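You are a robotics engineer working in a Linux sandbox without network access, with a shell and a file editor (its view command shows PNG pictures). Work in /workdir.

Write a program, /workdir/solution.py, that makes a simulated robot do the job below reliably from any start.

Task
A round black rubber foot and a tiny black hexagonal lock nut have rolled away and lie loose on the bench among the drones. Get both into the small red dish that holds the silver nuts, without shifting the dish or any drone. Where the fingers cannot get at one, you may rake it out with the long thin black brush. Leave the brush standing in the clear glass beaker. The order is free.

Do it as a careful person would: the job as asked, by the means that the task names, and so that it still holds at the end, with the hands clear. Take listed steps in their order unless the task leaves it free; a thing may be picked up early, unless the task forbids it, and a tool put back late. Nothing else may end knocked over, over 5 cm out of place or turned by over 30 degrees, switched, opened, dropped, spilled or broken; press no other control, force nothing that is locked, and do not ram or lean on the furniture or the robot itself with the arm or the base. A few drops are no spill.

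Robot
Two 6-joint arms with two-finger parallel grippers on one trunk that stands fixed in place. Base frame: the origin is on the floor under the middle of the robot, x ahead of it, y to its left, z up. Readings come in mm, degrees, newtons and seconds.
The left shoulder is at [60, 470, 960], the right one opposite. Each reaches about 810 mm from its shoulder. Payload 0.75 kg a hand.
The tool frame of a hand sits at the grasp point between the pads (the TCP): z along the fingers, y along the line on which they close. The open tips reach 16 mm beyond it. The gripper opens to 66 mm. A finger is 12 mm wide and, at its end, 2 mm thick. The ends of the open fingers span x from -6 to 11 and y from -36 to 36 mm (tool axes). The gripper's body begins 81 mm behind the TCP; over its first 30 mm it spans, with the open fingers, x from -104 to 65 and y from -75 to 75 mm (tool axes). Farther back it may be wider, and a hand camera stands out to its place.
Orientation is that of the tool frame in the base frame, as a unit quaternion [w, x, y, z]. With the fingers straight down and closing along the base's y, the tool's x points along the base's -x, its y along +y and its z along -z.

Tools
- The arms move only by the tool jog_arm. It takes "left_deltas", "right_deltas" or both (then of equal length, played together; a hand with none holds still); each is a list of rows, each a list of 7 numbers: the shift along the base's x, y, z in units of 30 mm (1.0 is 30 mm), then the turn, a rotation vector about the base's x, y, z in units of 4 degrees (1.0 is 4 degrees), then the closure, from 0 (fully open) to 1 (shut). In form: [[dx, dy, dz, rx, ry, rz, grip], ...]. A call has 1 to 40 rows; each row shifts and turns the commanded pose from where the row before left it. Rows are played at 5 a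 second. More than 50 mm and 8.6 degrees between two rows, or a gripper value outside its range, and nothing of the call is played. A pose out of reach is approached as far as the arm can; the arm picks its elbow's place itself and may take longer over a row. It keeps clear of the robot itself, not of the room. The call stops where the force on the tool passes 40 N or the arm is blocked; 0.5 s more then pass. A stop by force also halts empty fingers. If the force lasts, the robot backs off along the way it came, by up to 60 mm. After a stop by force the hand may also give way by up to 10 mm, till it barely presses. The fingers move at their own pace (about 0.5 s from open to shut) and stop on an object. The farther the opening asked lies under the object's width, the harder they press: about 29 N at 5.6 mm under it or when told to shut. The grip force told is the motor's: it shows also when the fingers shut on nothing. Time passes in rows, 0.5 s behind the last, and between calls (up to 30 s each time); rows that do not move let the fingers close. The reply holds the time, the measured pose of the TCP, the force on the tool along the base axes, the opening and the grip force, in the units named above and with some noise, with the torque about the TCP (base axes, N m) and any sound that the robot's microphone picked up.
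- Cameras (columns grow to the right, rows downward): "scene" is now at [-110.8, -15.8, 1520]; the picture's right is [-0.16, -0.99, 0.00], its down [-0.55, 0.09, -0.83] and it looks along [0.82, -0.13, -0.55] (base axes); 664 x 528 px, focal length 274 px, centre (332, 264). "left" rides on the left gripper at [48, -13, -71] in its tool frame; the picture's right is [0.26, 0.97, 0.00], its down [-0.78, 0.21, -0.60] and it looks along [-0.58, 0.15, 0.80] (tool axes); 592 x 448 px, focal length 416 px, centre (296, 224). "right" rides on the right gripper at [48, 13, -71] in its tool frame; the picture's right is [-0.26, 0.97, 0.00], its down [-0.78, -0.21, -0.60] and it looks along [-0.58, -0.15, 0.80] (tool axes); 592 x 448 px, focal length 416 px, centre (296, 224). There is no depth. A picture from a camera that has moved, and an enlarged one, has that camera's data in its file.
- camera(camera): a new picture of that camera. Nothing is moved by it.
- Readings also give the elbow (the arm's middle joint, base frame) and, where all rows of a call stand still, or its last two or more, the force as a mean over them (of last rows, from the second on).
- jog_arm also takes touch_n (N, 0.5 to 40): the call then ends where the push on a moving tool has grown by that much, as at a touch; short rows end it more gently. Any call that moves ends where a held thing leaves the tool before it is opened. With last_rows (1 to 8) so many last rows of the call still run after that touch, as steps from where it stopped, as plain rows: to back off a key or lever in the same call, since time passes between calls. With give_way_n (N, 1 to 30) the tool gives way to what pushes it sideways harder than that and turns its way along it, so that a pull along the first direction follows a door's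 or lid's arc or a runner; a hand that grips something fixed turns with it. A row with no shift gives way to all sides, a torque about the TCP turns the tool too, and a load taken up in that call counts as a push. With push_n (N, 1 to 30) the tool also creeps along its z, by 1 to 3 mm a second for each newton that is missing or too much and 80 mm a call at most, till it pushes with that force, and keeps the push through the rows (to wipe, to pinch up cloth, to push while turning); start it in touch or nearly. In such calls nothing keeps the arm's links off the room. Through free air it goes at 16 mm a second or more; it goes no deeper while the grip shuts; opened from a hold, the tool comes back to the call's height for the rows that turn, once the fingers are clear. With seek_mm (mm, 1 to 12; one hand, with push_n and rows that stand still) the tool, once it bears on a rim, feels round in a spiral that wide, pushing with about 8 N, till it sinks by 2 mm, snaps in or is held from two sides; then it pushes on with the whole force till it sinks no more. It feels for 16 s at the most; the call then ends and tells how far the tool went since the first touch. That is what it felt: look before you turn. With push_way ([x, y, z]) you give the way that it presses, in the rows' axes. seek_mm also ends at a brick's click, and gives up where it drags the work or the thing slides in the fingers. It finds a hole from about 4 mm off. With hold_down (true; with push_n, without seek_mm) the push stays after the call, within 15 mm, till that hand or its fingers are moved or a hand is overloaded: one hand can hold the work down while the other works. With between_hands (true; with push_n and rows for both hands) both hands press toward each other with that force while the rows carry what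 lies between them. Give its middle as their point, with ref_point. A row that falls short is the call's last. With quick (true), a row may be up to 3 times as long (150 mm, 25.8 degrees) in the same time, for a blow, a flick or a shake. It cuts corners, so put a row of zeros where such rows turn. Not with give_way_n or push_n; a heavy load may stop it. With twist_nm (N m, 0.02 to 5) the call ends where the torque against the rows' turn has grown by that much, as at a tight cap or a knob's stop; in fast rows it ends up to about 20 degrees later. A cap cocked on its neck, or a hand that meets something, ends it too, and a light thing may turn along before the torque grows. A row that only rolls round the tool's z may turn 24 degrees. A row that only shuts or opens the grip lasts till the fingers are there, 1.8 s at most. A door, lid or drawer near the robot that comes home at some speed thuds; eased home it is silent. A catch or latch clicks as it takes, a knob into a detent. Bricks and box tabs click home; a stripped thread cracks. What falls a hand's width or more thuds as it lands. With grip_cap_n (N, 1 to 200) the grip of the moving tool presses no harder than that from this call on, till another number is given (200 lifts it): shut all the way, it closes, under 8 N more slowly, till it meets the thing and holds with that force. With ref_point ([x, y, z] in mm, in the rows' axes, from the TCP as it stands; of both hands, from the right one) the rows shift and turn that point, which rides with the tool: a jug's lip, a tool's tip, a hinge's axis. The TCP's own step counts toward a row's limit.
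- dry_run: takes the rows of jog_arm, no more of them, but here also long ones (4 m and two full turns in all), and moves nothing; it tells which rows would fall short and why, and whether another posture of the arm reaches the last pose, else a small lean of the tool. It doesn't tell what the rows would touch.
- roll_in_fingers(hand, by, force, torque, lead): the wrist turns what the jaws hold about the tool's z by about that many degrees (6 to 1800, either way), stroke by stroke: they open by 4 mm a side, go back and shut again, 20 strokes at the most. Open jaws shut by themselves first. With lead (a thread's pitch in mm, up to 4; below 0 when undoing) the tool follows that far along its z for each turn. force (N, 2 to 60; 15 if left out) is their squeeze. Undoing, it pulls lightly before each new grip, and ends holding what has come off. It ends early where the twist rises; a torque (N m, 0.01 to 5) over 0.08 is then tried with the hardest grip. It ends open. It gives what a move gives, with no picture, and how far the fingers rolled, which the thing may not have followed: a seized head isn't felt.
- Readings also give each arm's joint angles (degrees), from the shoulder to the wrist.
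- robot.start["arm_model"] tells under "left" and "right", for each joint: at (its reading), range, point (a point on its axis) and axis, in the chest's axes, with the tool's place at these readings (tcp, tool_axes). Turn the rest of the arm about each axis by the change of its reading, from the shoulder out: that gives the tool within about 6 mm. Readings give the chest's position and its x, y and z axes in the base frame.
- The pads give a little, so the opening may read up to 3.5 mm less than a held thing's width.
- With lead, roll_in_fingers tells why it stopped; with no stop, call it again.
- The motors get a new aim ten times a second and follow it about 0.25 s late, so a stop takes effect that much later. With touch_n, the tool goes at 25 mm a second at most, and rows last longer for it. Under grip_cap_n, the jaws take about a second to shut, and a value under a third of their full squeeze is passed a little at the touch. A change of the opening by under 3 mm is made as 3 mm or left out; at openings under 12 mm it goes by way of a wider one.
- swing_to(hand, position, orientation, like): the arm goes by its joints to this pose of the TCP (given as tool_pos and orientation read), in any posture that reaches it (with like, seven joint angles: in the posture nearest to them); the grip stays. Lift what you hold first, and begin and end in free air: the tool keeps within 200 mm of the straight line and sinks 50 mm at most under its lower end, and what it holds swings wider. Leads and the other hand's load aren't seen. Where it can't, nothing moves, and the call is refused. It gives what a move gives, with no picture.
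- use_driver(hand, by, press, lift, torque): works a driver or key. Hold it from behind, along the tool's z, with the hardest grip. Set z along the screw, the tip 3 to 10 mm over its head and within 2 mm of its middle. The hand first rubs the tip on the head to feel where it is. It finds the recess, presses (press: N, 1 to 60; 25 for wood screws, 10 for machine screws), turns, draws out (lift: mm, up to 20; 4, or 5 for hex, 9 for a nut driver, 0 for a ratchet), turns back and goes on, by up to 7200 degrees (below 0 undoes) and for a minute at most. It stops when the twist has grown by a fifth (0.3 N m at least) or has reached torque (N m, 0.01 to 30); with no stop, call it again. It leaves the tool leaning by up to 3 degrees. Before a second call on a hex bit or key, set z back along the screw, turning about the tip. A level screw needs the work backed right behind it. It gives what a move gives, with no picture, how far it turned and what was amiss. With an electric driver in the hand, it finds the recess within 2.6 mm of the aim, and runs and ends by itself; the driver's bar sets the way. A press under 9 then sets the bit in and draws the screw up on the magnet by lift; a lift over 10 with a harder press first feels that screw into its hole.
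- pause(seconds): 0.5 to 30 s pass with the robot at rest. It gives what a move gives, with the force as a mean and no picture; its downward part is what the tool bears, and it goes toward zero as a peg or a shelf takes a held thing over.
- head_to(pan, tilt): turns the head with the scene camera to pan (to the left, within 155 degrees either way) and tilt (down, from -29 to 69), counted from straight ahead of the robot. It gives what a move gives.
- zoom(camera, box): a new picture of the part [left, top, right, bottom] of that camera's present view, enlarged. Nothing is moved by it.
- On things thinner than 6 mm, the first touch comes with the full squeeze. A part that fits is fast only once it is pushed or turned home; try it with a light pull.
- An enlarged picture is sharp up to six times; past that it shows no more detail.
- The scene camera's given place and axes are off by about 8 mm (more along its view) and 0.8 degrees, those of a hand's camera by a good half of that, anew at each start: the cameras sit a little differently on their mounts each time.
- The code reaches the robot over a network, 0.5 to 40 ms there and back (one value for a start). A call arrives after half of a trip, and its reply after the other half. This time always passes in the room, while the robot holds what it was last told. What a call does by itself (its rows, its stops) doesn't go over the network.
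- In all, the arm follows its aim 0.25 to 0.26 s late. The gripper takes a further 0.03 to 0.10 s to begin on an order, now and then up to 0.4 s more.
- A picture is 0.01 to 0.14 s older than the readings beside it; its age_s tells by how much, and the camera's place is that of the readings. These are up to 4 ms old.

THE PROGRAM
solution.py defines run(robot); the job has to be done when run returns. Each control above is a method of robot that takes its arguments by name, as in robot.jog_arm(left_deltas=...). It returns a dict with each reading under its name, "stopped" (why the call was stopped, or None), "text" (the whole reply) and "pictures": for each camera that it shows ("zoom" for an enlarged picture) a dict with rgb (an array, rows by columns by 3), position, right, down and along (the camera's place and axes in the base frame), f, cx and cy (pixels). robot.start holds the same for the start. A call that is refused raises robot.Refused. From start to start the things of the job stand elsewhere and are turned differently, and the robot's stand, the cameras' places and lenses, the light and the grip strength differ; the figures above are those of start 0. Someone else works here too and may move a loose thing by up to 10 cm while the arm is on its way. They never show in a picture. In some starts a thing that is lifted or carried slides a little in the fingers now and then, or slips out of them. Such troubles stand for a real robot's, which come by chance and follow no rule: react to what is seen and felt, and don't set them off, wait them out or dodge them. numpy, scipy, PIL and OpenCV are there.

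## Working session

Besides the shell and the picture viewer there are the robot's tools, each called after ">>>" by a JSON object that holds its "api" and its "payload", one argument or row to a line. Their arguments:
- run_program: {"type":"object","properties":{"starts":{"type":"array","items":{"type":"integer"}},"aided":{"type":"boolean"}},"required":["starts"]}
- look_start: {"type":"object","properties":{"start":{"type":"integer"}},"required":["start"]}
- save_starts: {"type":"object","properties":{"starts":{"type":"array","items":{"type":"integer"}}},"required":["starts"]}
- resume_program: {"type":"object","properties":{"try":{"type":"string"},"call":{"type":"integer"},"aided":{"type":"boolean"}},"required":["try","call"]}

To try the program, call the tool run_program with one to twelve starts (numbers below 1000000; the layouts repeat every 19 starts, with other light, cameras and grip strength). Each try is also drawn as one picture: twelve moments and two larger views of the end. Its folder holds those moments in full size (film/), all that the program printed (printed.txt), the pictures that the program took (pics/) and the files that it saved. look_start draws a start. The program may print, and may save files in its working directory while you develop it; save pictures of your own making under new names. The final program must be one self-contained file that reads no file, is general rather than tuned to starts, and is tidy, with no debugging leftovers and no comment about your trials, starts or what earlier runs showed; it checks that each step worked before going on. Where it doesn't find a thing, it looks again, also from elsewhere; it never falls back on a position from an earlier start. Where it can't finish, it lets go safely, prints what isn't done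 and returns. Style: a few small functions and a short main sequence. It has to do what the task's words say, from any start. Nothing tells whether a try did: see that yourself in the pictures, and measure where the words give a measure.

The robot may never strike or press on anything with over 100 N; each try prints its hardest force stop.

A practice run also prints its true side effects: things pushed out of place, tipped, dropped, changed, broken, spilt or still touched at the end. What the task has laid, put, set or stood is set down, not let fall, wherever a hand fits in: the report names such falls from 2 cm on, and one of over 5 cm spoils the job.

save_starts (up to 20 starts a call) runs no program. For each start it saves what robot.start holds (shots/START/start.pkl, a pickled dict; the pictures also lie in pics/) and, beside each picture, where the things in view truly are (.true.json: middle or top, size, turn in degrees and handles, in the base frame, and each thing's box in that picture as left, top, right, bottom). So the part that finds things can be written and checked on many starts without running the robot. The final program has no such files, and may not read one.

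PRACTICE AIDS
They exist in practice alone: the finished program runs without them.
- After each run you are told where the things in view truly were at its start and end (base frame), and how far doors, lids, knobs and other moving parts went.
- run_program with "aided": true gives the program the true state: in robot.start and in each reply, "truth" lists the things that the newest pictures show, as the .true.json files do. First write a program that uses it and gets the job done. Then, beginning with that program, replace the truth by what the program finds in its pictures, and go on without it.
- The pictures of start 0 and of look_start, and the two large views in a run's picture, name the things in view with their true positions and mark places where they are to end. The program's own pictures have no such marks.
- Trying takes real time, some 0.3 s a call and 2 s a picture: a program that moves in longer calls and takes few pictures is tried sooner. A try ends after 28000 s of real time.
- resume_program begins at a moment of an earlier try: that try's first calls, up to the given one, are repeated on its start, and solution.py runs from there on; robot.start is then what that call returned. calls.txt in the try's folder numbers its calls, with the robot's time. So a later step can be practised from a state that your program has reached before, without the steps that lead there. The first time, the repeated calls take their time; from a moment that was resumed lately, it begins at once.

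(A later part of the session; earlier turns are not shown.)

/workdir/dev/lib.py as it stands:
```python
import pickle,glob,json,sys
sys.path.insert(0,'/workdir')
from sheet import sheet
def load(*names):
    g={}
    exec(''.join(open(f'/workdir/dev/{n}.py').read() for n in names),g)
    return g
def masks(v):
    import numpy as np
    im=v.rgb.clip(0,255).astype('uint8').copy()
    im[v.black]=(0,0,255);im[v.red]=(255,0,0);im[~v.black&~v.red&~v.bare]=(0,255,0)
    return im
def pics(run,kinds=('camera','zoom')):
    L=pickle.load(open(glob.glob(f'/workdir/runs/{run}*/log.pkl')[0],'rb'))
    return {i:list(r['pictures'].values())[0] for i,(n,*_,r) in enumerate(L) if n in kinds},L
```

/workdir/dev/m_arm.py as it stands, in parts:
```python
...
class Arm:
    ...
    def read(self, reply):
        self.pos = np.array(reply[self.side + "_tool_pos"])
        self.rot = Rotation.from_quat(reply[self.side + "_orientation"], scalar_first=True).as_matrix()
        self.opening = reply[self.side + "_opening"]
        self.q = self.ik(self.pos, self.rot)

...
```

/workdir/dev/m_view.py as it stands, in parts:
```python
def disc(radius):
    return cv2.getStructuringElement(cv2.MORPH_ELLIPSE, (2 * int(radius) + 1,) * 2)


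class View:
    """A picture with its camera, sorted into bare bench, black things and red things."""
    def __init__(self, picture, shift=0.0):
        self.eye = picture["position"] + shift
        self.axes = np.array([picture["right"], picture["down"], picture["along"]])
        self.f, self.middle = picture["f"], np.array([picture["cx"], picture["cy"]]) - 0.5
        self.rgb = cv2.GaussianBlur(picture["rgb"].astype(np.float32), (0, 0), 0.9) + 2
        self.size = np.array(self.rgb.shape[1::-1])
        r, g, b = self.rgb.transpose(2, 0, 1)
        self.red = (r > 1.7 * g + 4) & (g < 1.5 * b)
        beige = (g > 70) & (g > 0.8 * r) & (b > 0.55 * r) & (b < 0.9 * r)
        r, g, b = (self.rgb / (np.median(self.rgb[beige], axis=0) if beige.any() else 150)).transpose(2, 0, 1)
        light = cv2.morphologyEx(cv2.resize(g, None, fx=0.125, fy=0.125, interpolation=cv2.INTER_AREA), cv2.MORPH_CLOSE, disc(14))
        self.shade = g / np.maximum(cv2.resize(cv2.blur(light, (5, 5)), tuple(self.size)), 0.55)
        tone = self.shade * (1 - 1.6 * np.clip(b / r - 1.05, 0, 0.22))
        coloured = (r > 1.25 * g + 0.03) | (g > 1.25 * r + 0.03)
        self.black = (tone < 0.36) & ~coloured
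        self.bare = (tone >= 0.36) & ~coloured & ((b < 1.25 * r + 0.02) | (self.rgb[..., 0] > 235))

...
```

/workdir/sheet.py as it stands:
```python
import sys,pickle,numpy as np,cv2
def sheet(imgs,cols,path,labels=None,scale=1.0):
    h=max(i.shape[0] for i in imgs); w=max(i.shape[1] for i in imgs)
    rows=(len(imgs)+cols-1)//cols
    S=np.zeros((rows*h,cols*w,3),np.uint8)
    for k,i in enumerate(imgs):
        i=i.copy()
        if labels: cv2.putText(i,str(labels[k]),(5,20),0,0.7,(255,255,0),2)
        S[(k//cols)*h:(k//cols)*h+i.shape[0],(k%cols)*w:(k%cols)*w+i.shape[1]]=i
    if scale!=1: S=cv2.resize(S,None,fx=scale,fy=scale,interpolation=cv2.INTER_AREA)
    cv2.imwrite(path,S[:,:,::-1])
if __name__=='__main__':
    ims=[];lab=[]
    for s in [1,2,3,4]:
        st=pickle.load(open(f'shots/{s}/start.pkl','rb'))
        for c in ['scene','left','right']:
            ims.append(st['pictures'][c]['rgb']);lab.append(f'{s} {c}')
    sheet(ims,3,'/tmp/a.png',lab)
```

View /tmp/a.png

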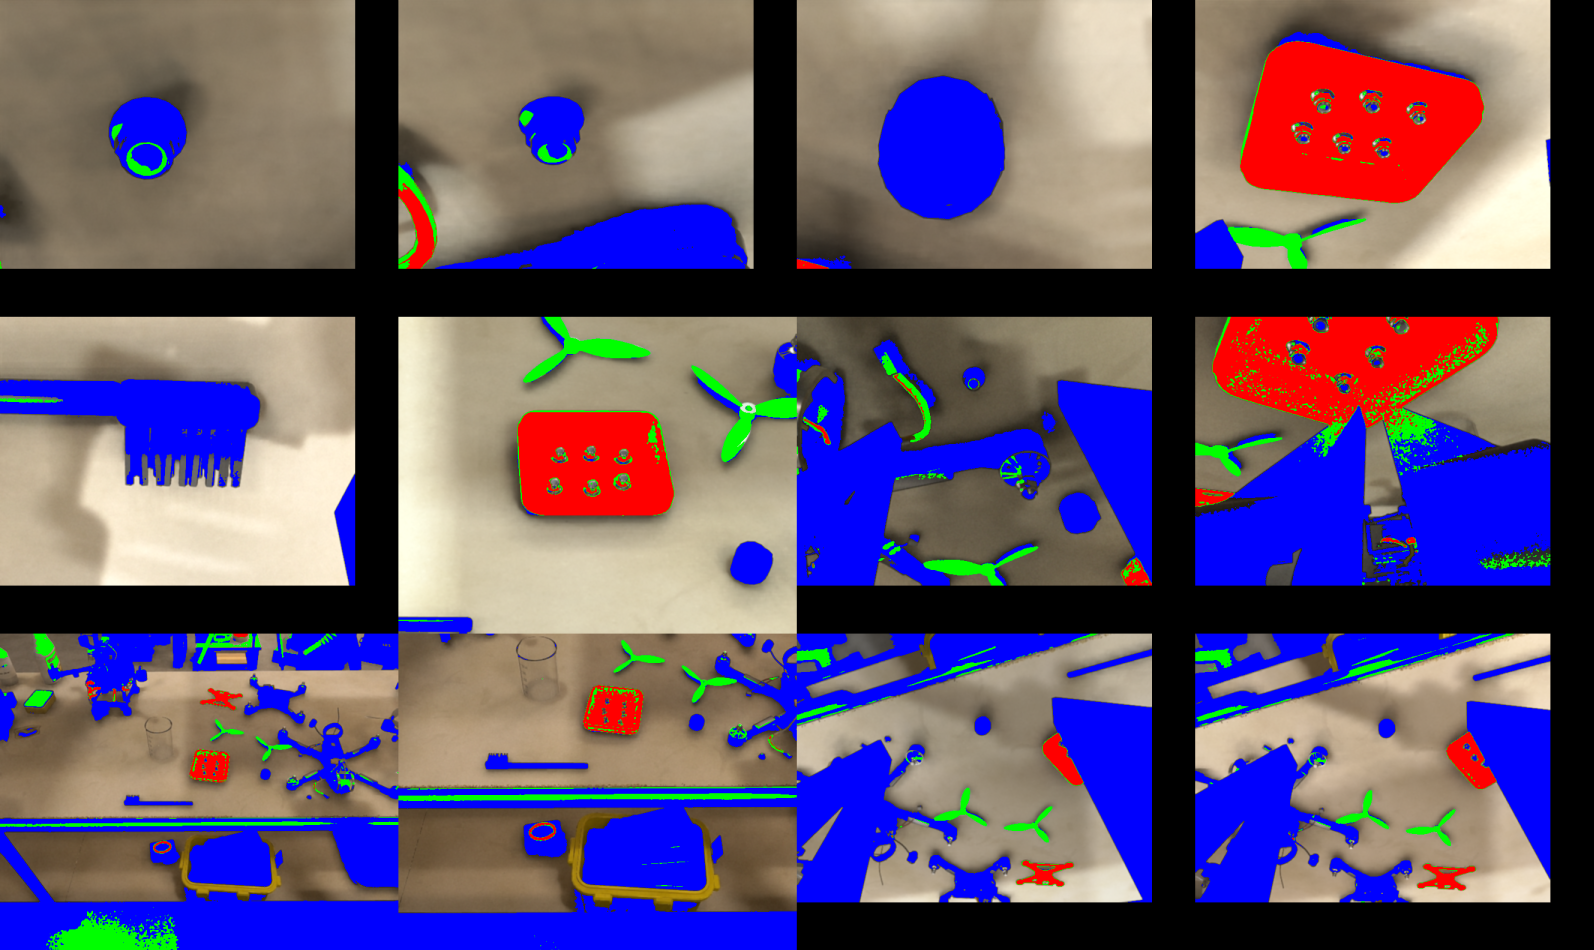

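```bash
cd /workdir; python3 - <<'E'
s=open('dev/m_view.py').read()
s=s.replace("        self.red = (r > 1.7 * g + 4) & (g < 1.5 * b)\n","")
s=s.replace("        self.black = (tone","        self.red = r > 1.55 * g + 0.04\n        self.black = (tone")
open('dev/m_view.py','w').write(s)
E
cat > dev/tips.py <<'E'
import sys;sys.path.insert(0,'dev')
from lib import *
globals().update(load('m_arm','m_view'))
np.set_printoptions(suppress=True,precision=2,linewidth=200)
def corners(mask):
    m=cv2.morphologyEx(mask.astype('uint8'),cv2.MORPH_OPEN,disc(1));m[:45]=0
    n,lab=cv2.connectedComponents(m);out=[]
    for seed,dx in(((20,200),.5),((571,200),-.5)):
        col=lab[120:360,seed[0]];col=col[col>0];l=np.bincount(col).argmax()
        v,u=np.nonzero(lab==l);k=np.argsort(dx*u-.87*v)[-3:];out.append((u[k].mean(),v[k].mean()))
    return np.array(out)
D={'left':[],'right':[]}
for s in range(39):
    st=pickle.load(open(f'shots/{s}/start.pkl','rb'))
    for c in D:
        v=View(st['pictures'][c]);R=Rotation.from_quat(st[c+'_orientation'],scalar_first=True).as_matrix();t=np.array(st[c+'_tool_pos'])
        uv=corners(v.black)
        rays=((uv-v.middle)/v.f@v.axes[:2]+v.axes[2])@R;e=(v.eye-t)@R
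        P=e+rays*((16-e[2])/rays[:,2:])
        d=P[1]-P[0]
        if abs(d[0])<2.5 and 52<d[1]<78: D[c].append(np.r_[P.ravel()[[0,1,3,4]],d[:2],e,st[c+'_opening']])
for c in D:
    A=np.array(D[c]);print(c,len(A),'mean',A.mean(0),'sd',A.std(0));print(np.corrcoef(A[:,[0,1,5,6,7,8]].T)[:3,3:])
E
python3 dev/tips.py
```

```text
left 30 mean [  7.23 -33.6    6.87  34.39  -0.36  67.99  48.04 -12.75 -71.31  65.99] sd [3.15 2.74 3.   2.92 0.41 3.14 0.37 0.28 0.16 0.07]
[[ 0.49 -0.15  0.36]
 [-0.31  0.36  0.06]
 [-0.09 -0.23 -0.24]]
right 11 mean [  6.85 -31.45   7.19  33.31   0.34  64.76  47.53  12.95 -70.28  66.  ] sd [1.86 3.02 1.98 2.59 0.65 3.54 0.72 0.78 0.14 0.09]
[[-0.29  0.5  -0.27]
 [-0.09  0.58 -0.35]
 [ 0.15 -0.24  0.54]]
```

```bash
cd /workdir; ls; ls dev runs; cat dev/m_arm.py
```

```text
dev
pics
runs
sheet.py
shots
solution.py
start0
summ.py
dev:
base0.py
cols.py
kin0.py
lagan.py
lib.py
m_arm.py
m_view.py
pnp0.py
spy.py
tips.py
x1.py
x2.py

runs:
002_start0
003_start0
004_start0
004_start2
005_start2
import cv2
import numpy as np
from scipy.optimize import least_squares
from scipy.spatial.transform import Rotation

UP = np.array([0.0, 0.0, 1.0])
FULL_OPEN = 66.0
JOINT_LOW = np.array([-170, -95, 30, -170, 12, -168])
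JOINT_HIGH = np.array([170, 66, 165, 170, 122, 168])
FRICTION = np.array([0.13, 1.0, 0.42, 0.1, 0.25, 0.15])   # degrees by which a moving joint trails
SAG = np.array([0, -1.15, -0.25, 0, -0.05, 0])            # degrees by which the weight pulls it off


class Trouble(Exception):
    """A step did not work; the caller looks again and retries."""


def turn(axes, degrees):
    return Rotation.from_euler(axes, degrees, degrees=True).as_matrix()


def tool_rot(heading, tilt):
    """Fingers down, then tilted toward heading; the camera rides on the side behind them."""
    return turn("ZY", [heading, 180 - tilt])


class Arm:
    """One arm, steered joint by joint so that sag and friction can be allowed for."""

    def __init__(self, robot, side):
        self.robot, self.side = robot, side
        model = robot.start["arm_model"][side]
        shoulder, elbow, wrist = np.array(model["point"])[[1, 3, 5]]
        self.shoulder = shoulder + robot.start["chest position"]
        self.upper, self.fore = np.linalg.norm([elbow - shoulder, wrist - elbow], axis=1)
        self.hand = np.linalg.norm(model["tcp"] - wrist)
        self.crook = model["at"][3] - np.degrees(np.arccos((elbow - shoulder) @ (wrist - elbow) / self.upper / self.fore))
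        self.sag, self.way, self.grip = SAG, np.zeros(6), 0.0
        self.read(robot.start)
        self.aim = self.pos, self.rot

    def fk(self, q):
        fore = turn("ZY", [q[0], q[1] + q[2]])
        rot = fore @ turn("ZYZ", q[3:])
        elbow = self.shoulder + self.upper * turn("ZY", [q[0], q[1] + self.crook])[:, 2]
        return elbow + self.fore * fore[:, 2] + self.hand * rot[:, 2], rot

    def ik(self, pos, rot):
        x, y, z = pos - self.hand * rot[:, 2] - self.shoulder
        cos = (x * x + y * y + z * z - self.upper ** 2 - self.fore ** 2) / (2 * self.upper * self.fore)
        bend = np.arccos(np.clip(cos, -1, 1))
        lean = np.arctan2(np.hypot(x, y), z) - np.arctan2(self.fore * np.sin(bend), self.upper + self.fore * np.cos(bend))
        q = np.degrees([np.arctan2(y, x), lean, bend]) + [0, -self.crook, self.crook]
        wrist = Rotation.from_matrix(turn("ZY", [q[0], q[1] + q[2]]).T @ rot)
        return np.r_[q, wrist.as_euler("ZYZ", degrees=True)]

    def margin(self, pos, rot):
        """Degrees left to the nearest joint limit at this pose."""
        q = self.ik(pos, rot)
        return min((q - JOINT_LOW).min(), (JOINT_HIGH - q).min())

    def read(self, reply):
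        self.pos = np.array(reply[self.side + "_tool_pos"])
        self.rot = Rotation.from_quat(reply[self.side + "_orientation"], scalar_first=True).as_matrix()
        self.opening = reply[self.side + "_opening"]
        self.q = self.ik(self.pos, self.rot)

    def follow(self, path):
        """Play a list of joint postures, each aimed ahead by what the joints will trail."""
        before = self.q
        rows = []
        for q in path:
            self.way = np.where(abs(q - before) > 0.06, np.sign(q - before), self.way)
            pos, rot = self.fk(q + self.sag + FRICTION * self.way)
            spin = Rotation.from_matrix(rot @ self.aim[1].T).as_rotvec(degrees=True)
            step = np.r_[(pos - self.aim[0]) / 30, spin / 4]
            parts = int(max(np.linalg.norm(step[:3]) / 1.6, np.linalg.norm(step[3:]) / 2.1)) + 1
            rows += [[*(step / parts).tolist(), self.grip]] * parts
            self.aim, before = (pos, rot), q
        self.play(rows + [[0] * 6 + [self.grip]])
        self.sag = self.sag + 0.4 * (path[-1] - self.q)

    def play(self, rows):
        for first in range(0, len(rows), 40):
            reply = self.robot.jog_arm(**{self.side + "_deltas": rows[first:first + 40]})
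            self.read(reply)
            if reply["stopped"]:
                self.aim = self.pos, self.rot
                raise Trouble(f"the {self.side} arm stopped: {reply['stopped']}")

    def travel(self, pos, rot):
        """Go through free air, all joints in step."""
        goal = self.ik(pos, rot)
        count = int(max(abs(goal - self.q).max() / 6, np.linalg.norm(pos - self.pos) / 30)) + 2
        self.follow(np.linspace(self.q, goal, count + 1)[1:])

    def line(self, pos, rot, step=15):
        """Go in a straight line."""
        spin = Rotation.from_matrix(rot @ self.rot.T).as_rotvec()
        count = int(max(np.linalg.norm(pos - self.pos) / step, np.degrees(np.linalg.norm(spin)) / 5)) + 1
        self.follow([self.ik(self.pos + (pos - self.pos) * part, Rotation.from_rotvec(spin * part).as_matrix() @ self.rot)
                     for part in np.arange(1, count + 1) / count])

    def settle(self, pos, rot, within=1.0, step=15):
        for _ in range(5):
            self.line(pos, rot, step)
            if np.linalg.norm(pos - self.pos) < within:
                break

    def open_to(self, width):
        self.grip = 1 - width / FULL_OPEN
        self.play([[0] * 6 + [self.grip]] * 2)

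    def park(self):
        """Lift the hand out of the head camera's view; this also tells where the motors aim."""
        pos, rot = self.shoulder + [200, -0.08 * self.shoulder[1], 270], tool_rot(0, 15)
        self.travel(pos, rot)
        quat = Rotation.from_matrix(rot).as_quat(scalar_first=True)
        self.read(self.robot.swing_to(hand=self.side, position=pos.tolist(), orientation=quat.tolist()))
        self.aim, self.sag = (pos, rot), SAG
```

```bash
cd /workdir; cat dev/m_view.py; cat dev/spy.py; cat dev/lib.py; cat dev/tips.py; cat dev/x2.py; cat sheet.py
```

```text
def disc(radius):
    return cv2.getStructuringElement(cv2.MORPH_ELLIPSE, (2 * int(radius) + 1,) * 2)


class View:
    """A picture with its camera, sorted into bare bench, black things and red things."""

    def __init__(self, picture, shift=0.0):
        self.eye = picture["position"] + shift
        self.axes = np.array([picture["right"], picture["down"], picture["along"]])
        self.f, self.middle = picture["f"], np.array([picture["cx"], picture["cy"]]) - 0.5
        self.rgb = cv2.GaussianBlur(picture["rgb"].astype(np.float32), (0, 0), 0.9) + 2
        self.size = np.array(self.rgb.shape[1::-1])
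        r, g, b = self.rgb.transpose(2, 0, 1)
        beige = (g > 70) & (g > 0.8 * r) & (b > 0.55 * r) & (b < 0.9 * r)
        r, g, b = (self.rgb / (np.median(self.rgb[beige], axis=0) if beige.any() else 150)).transpose(2, 0, 1)
        light = cv2.morphologyEx(cv2.resize(g, None, fx=0.125, fy=0.125, interpolation=cv2.INTER_AREA), cv2.MORPH_CLOSE, disc(14))
        self.shade = g / np.maximum(cv2.resize(cv2.blur(light, (5, 5)), tuple(self.size)), 0.55)
        tone = self.shade * (1 - 1.6 * np.clip(b / r - 1.05, 0, 0.22))
        coloured = (r > 1.25 * g + 0.03) | (g > 1.25 * r + 0.03)
        self.red = r > 1.55 * g + 0.04
        self.black = (tone < 0.36) & ~coloured
        self.bare = (tone >= 0.36) & ~coloured & ((b < 1.25 * r + 0.02) | (self.rgb[..., 0] > 235))

    def project(self, points):
        local = (points - self.eye) @ self.axes.T
        return local[..., :2] / np.maximum(local[..., 2:], 1) * self.f + self.middle

    def on_level(self, pixels, z):
        """Where the rays through these pixels meet the height z."""
        rays = (np.asarray(pixels) - self.middle) / self.f @ self.axes[:2] + self.axes[2]
        return self.eye + rays * (z - self.eye[2]) / np.minimum(rays[..., 2:], -0.01)

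    def sample(self, image, pixels, outside=0):
        u, v = np.moveaxis(np.rint(pixels).astype(int), -1, 0)
        inside = (u >= 0) & (v >= 0) & (u < self.size[0]) & (v < self.size[1])
        return np.where(inside, image[v * inside, u * inside], outside)

# ---------------- development only ----------------
import pickle as _pickle, time as _time, traceback as _tb
class Spy:
    def __init__(s, robot):
        s._r = robot; s.start = robot.start; s.Refused = robot.Refused; s.log = [('start', {}, robot.start)]; s.truth = {}; s._t(robot.start); s.last=robot.start
    def _t(s, r):
        for t in r.get('truth') or []:
            s.truth[t['name']] = t
    def note(s, tag, data): s.log.append((tag, data, None))
    def __getattr__(s, name):
        f = getattr(s._r, name)
        def call(**kw):
            r = f(**kw); s._t(r); s.log.append((name, kw, r))
            if 'clock' in r: s.last=r
            if r.get('stopped'): print('   STOP', name, r['stopped'])
            return r
        return call
    def dump(s): _pickle.dump(s.log, open('log.pkl', 'wb'))
_run = run
def run(robot):
    np.set_printoptions(suppress=True, precision=1, linewidth=200)
    spy = Spy(robot)
    import sys
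    out=sys.stdout; sys.stdout=open('dev.txt','w')
    try: _run(spy)
    except Exception: print(_tb.format_exc())
    finally:
        spy.dump(); sys.stdout.close(); sys.stdout=out
import pickle,glob,json,sys
sys.path.insert(0,'/workdir')
from sheet import sheet
def load(*names):
    g={}
    exec(''.join(open(f'/workdir/dev/{n}.py').read() for n in names),g)
    return g
def masks(v):
    import numpy as np
    im=v.rgb.clip(0,255).astype('uint8').copy()
    im[v.black]=(0,0,255);im[v.red]=(255,0,0);im[~v.black&~v.red&~v.bare]=(0,255,0)
    return im
def pics(run,kinds=('camera','zoom')):
    L=pickle.load(open(glob.glob(f'/workdir/runs/{run}*/log.pkl')[0],'rb'))
    return {i:list(r['pictures'].values())[0] for i,(n,*_,r) in enumerate(L) if n in kinds},L
import sys;sys.path.insert(0,'dev')
from lib import *
globals().update(load('m_arm','m_view'))
np.set_printoptions(suppress=True,precision=2,linewidth=200)
def corners(mask):
    m=cv2.morphologyEx(mask.astype('uint8'),cv2.MORPH_OPEN,disc(1));m[:45]=0
    n,lab=cv2.connectedComponents(m);out=[]
    for seed,dx in(((20,200),.5),((571,200),-.5)):
        col=lab[120:360,seed[0]];col=col[col>0];l=np.bincount(col).argmax()
        v,u=np.nonzero(lab==l);k=np.argsort(dx*u-.87*v)[-3:];out.append((u[k].mean(),v[k].mean()))
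    return np.array(out)
D={'left':[],'right':[]}
for s in range(39):
    st=pickle.load(open(f'shots/{s}/start.pkl','rb'))
    for c in D:
        v=View(st['pictures'][c]);R=Rotation.from_quat(st[c+'_orientation'],scalar_first=True).as_matrix();t=np.array(st[c+'_tool_pos'])
        uv=corners(v.black)
        rays=((uv-v.middle)/v.f@v.axes[:2]+v.axes[2])@R;e=(v.eye-t)@R
        P=e+rays*((16-e[2])/rays[:,2:])
        d=P[1]-P[0]
        if abs(d[0])<2.5 and 52<d[1]<78: D[c].append(np.r_[P.ravel()[[0,1,3,4]],d[:2],e,st[c+'_opening']])
for c in D:
    A=np.array(D[c]);print(c,len(A),'mean',A.mean(0),'sd',A.std(0));print(np.corrcoef(A[:,[0,1,5,6,7,8]].T)[:3,3:])

def run(robot):
    L,R=Arm(robot,'left'),Arm(robot,'right')
    for a in (L,R):
        a.line(a.pos+[-30,0,50],a.rot@turn('Y',-8),30); a.park()
    def proj(p,X):
        d=X-p['position'];z=d@p['along'];return np.array([d@p['right']/z*p['f']+p['cx'],d@p['down']/z*p['f']+p['cy']]),z
    def go(a,X,head,tilt,dist,size,ang=29):
        rot=tool_rot(head,tilt)
        s=-1 if a.side=='left' else 1
        cam=np.array([48,13*s,-71.]);ray=np.array([-np.sin(np.radians(ang)),-0.14*s,np.cos(np.radians(ang))])
        pos=X-rot@(cam+dist*ray)
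        a.line(pos,rot);e=(a.pos-pos).round(1)
        print(a.side,X,head,tilt,'tip',(pos+16*rot[:,2]).round(),'err',e,'sag',a.sag.round(2).tolist(),'q',a.q)
        p=robot.camera(camera=a.side)['pictures'][a.side]
        if size:
            uv,z=proj(p,X);w=size/z*p['f'];h=w*448/592
            l=int(np.clip(uv[0]-w,0,592-2*w));t=int(np.clip(uv[1]-h,0,448-2*h))
            robot.zoom(camera=a.side,box=[l,t,int(l+2*w),int(t+2*h)])
    T=lambda n:np.array(robot.truth[n]['centre'])
    R.travel(np.array([330,-250,1080.]),tool_rot(35,0));robot.camera(camera='right')
    n,f,d=T('lock nut'),T('rubber foot'),T('nut dish')
    go(R,n,30,0,160,30);go(R,n,30,0,130,25);go(R,n,30,25,180,35,25);go(R,n,30,25,150,30,25)
    go(R,f,35,0,200,0);go(R,f,35,0,150,35);go(R,f,35,30,190,35,25);go(R,f,35,30,160,35,25)
    go(R,d,35,30,260,90,22);go(R,d,35,30,200,0,22);go(R,d,35,15,260,90,22)
    go(R,d,-30,0,300,100,25)
    R.park()
    b=T('flux brush')
    L.travel(b+[0,60,220],tool_rot(-45,10));robot.camera(camera='left')
    go(L,b,-10,0,260,130,25);go(L,b+[0,60,0],-10,0,160,50,25);go(L,b,-90,10,260,0,25);go(L,b,-90,30,220,0,25)
    L.line(L.pos+[0,0,120],L.rot)
    L.park()
    robot.head_to(pan=0,tilt=47)
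    p=robot.camera(camera='scene')['pictures']['scene']
    for X in (b,d,T('lab beaker'),n):
        uv,z=proj(p,X);robot.zoom(camera='scene',box=[int(uv[0]-55),int(uv[1]-44),int(uv[0]+56),int(uv[1]+44)])
import sys,pickle,numpy as np,cv2
def sheet(imgs,cols,path,labels=None,scale=1.0):
    h=max(i.shape[0] for i in imgs); w=max(i.shape[1] for i in imgs)
    rows=(len(imgs)+cols-1)//cols
    S=np.zeros((rows*h,cols*w,3),np.uint8)
    for k,i in enumerate(imgs):
        i=i.copy()
        if labels: cv2.putText(i,str(labels[k]),(5,20),0,0.7,(255,255,0),2)
        S[(k//cols)*h:(k//cols)*h+i.shape[0],(k%cols)*w:(k%cols)*w+i.shape[1]]=i
    if scale!=1: S=cv2.resize(S,None,fx=scale,fy=scale,interpolation=cv2.INTER_AREA)
    cv2.imwrite(path,S[:,:,::-1])
if __name__=='__main__':
    ims=[];lab=[]
    for s in [1,2,3,4]:
        st=pickle.load(open(f'shots/{s}/start.pkl','rb'))
        for c in ['scene','left','right']:
            ims.append(st['pictures'][c]['rgb']);lab.append(f'{s} {c}')
    sheet(ims,3,'/tmp/a.png',lab)
```

View /workdir/start0/pics/000_scene.png

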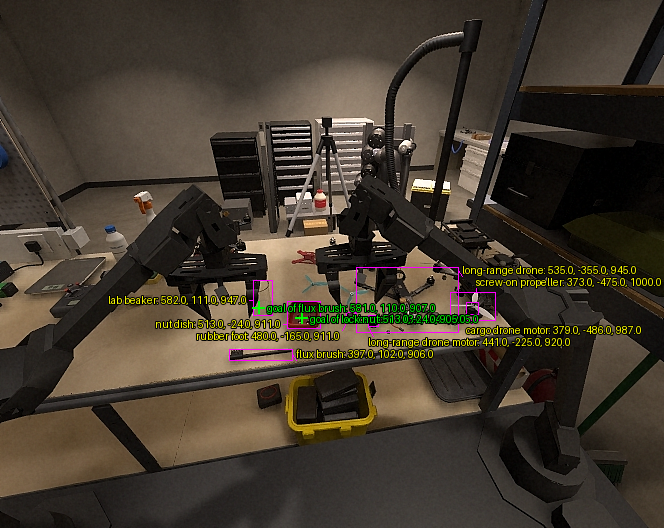

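```bash
cd /workdir; cat > /tmp/v1.py <<'E'
import sys;sys.path.insert(0,'dev')
from lib import *
P,L=pics('005')
print({k:(L[k][0],L[k][1].get('camera')) for k in P})
ks=[14,20,25,34,39,42,49,52,62,63,64,65]
sheet([P[k]['rgb'] for k in ks],3,'/tmp/a.png',ks,0.9)
import json
for t in json.load(open('shots/2/pics/000_scene.true.json')): print(t)
E
python /tmp/v1.py
```

```text
{8: ('camera', 'right'), 10: ('camera', 'right'), 11: ('zoom', 'right'), 13: ('camera', 'right'), 14: ('zoom', 'right'), 16: ('camera', 'right'), 17: ('zoom', 'right'), 19: ('camera', 'right'), 20: ('zoom', 'right'), 22: ('camera', 'right'), 24: ('camera', 'right'), 25: ('zoom', 'right'), 27: ('camera', 'right'), 28: ('zoom', 'right'), 30: ('camera', 'right'), 31: ('zoom', 'right'), 33: ('camera', 'right'), 34: ('zoom', 'right'), 36: ('camera', 'right'), 38: ('camera', 'right'), 39: ('zoom', 'right'), 41: ('camera', 'right'), 42: ('zoom', 'right'), 46: ('camera', 'left'), 48: ('camera', 'left'), 49: ('zoom', 'left'), 51: ('camera', 'left'), 52: ('zoom', 'left'), 54: ('camera', 'left'), 56: ('camera', 'left'), 61: ('camera', 'scene'), 62: ('zoom', 'scene'), 63: ('zoom', 'scene'), 64: ('zoom', 'scene'), 65: ('zoom', 'scene')}
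time_s
things
```

View /tmp/a.png

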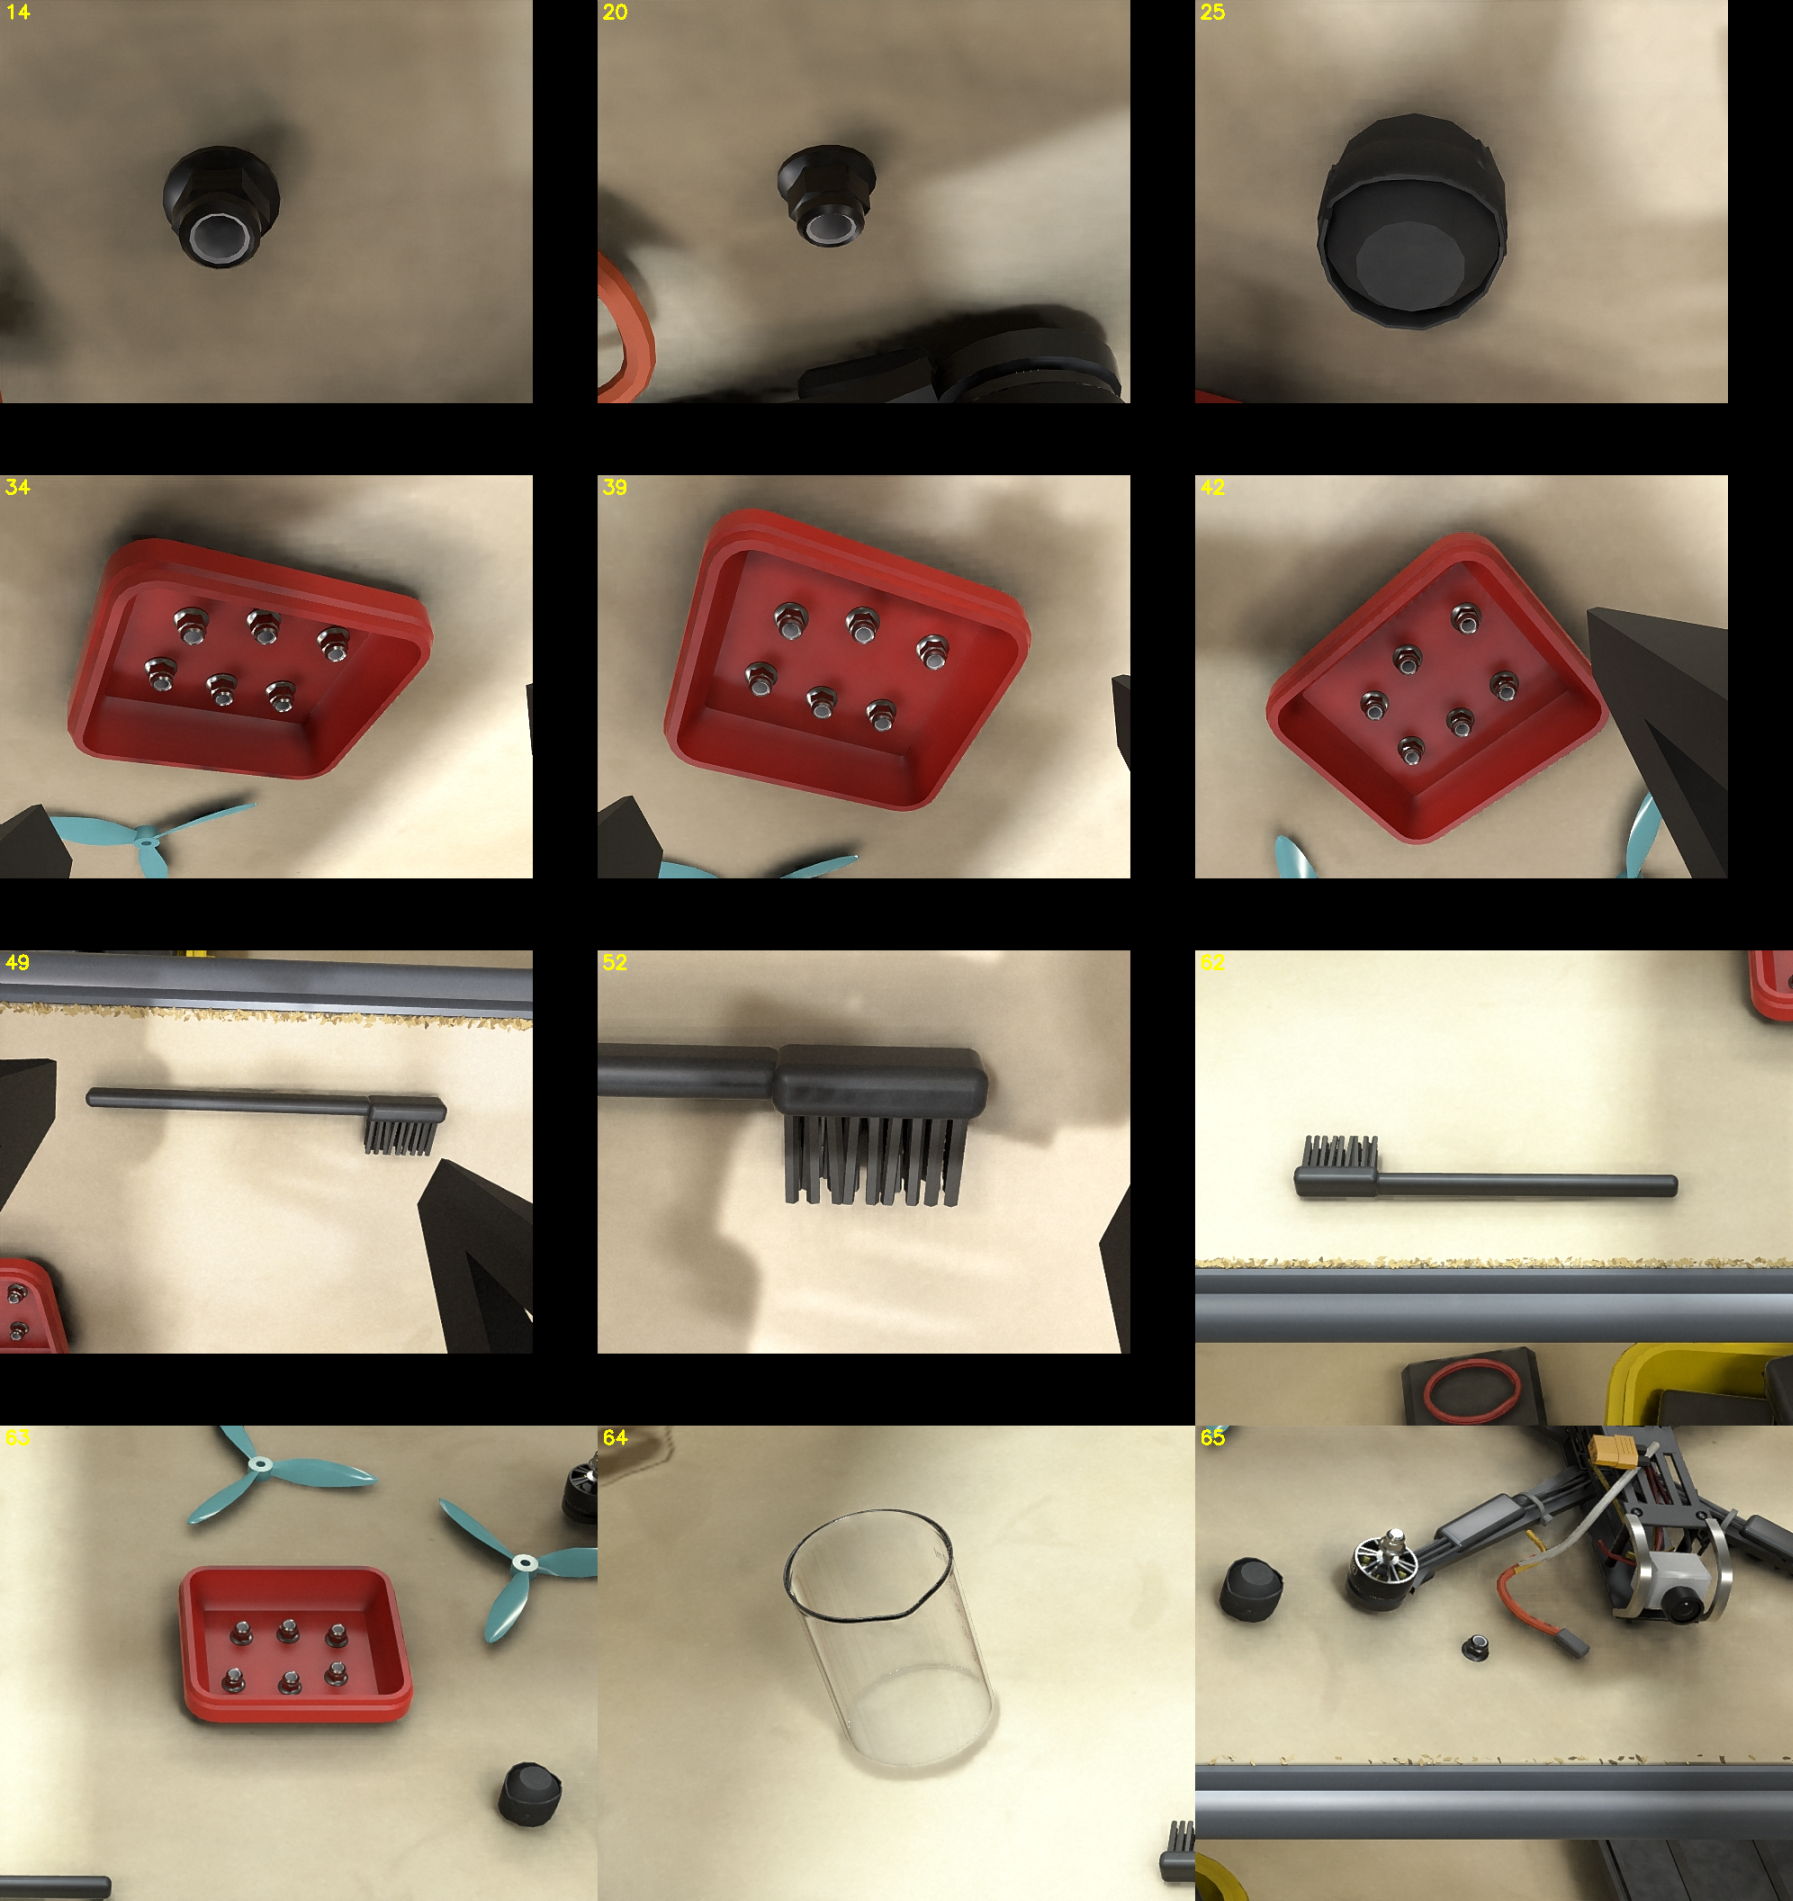

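```bash
cd /workdir; cat > /tmp/v1.py <<'E'
import sys;sys.path.insert(0,'dev')
from lib import *
import numpy as np
P,L=pics('002')
ks=[k for k in P if L[k][1].get('camera')=='scene']
print(ks)
P4,L4=pics('004_start0');k4=[k for k in P4 if L4[k][1].get('camera')=='scene'];print(k4)
sheet([P[k]['rgb'] for k in ks[:6]],3,'/tmp/a.png',ks,0.9)
import json
for t in json.load(open('shots/2/pics/000_scene.true.json'))['things']: print(t)
P,L=pics('005')
T={}
for e in L:
    if e[2]:
        for t in e[2].get('truth') or []: T[t['name']]=t
print(list(T))
for s in range(19):
    T={}
    for ss in (s,s+19):
      for c in ('scene','left','right'):
        for t in json.load(open(f'shots/{ss}/pics/000_{c}.true.json'))['things']: T.setdefault(t['name'],t)
    g=lambda n:np.array(T[n]['centre'][:2]).round() if n in T else np.array([np.nan]*2)
    print(s,'brush',g('flux brush'),T['flux brush'].get('yaw_deg',T['flux brush'].get('yaw')),'beaker',g('lab beaker'),'rel',g('lab beaker')-g('flux brush'),'dish',g('nut dish'),'rel',g('nut dish')-g('flux brush'),'foot',g('rubber foot'),'nut',g('lock nut'))
E
python /tmp/v1.py; cat runs/005_start2/printed.txt | head -30
```

```text
[]
[8]Traceback (most recent call last):
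  File "/tmp/v1.py", line 8, in <module>
    sheet([P[k]['rgb'] for k in ks[:6]],3,'/tmp/a.png',ks,0.9)
    ~~~~~^^^^^^^^^^^^^^^^^^^^^^^^^^^^^^^^^^^^^^^^^^^^^^^^^^^^^
  File "/workdir/sheet.py", line 3, in sheet
    h=max(i.shape[0] for i in imgs); w=max(i.shape[1] for i in imgs)
ValueError: max() iterable argument is empty
```

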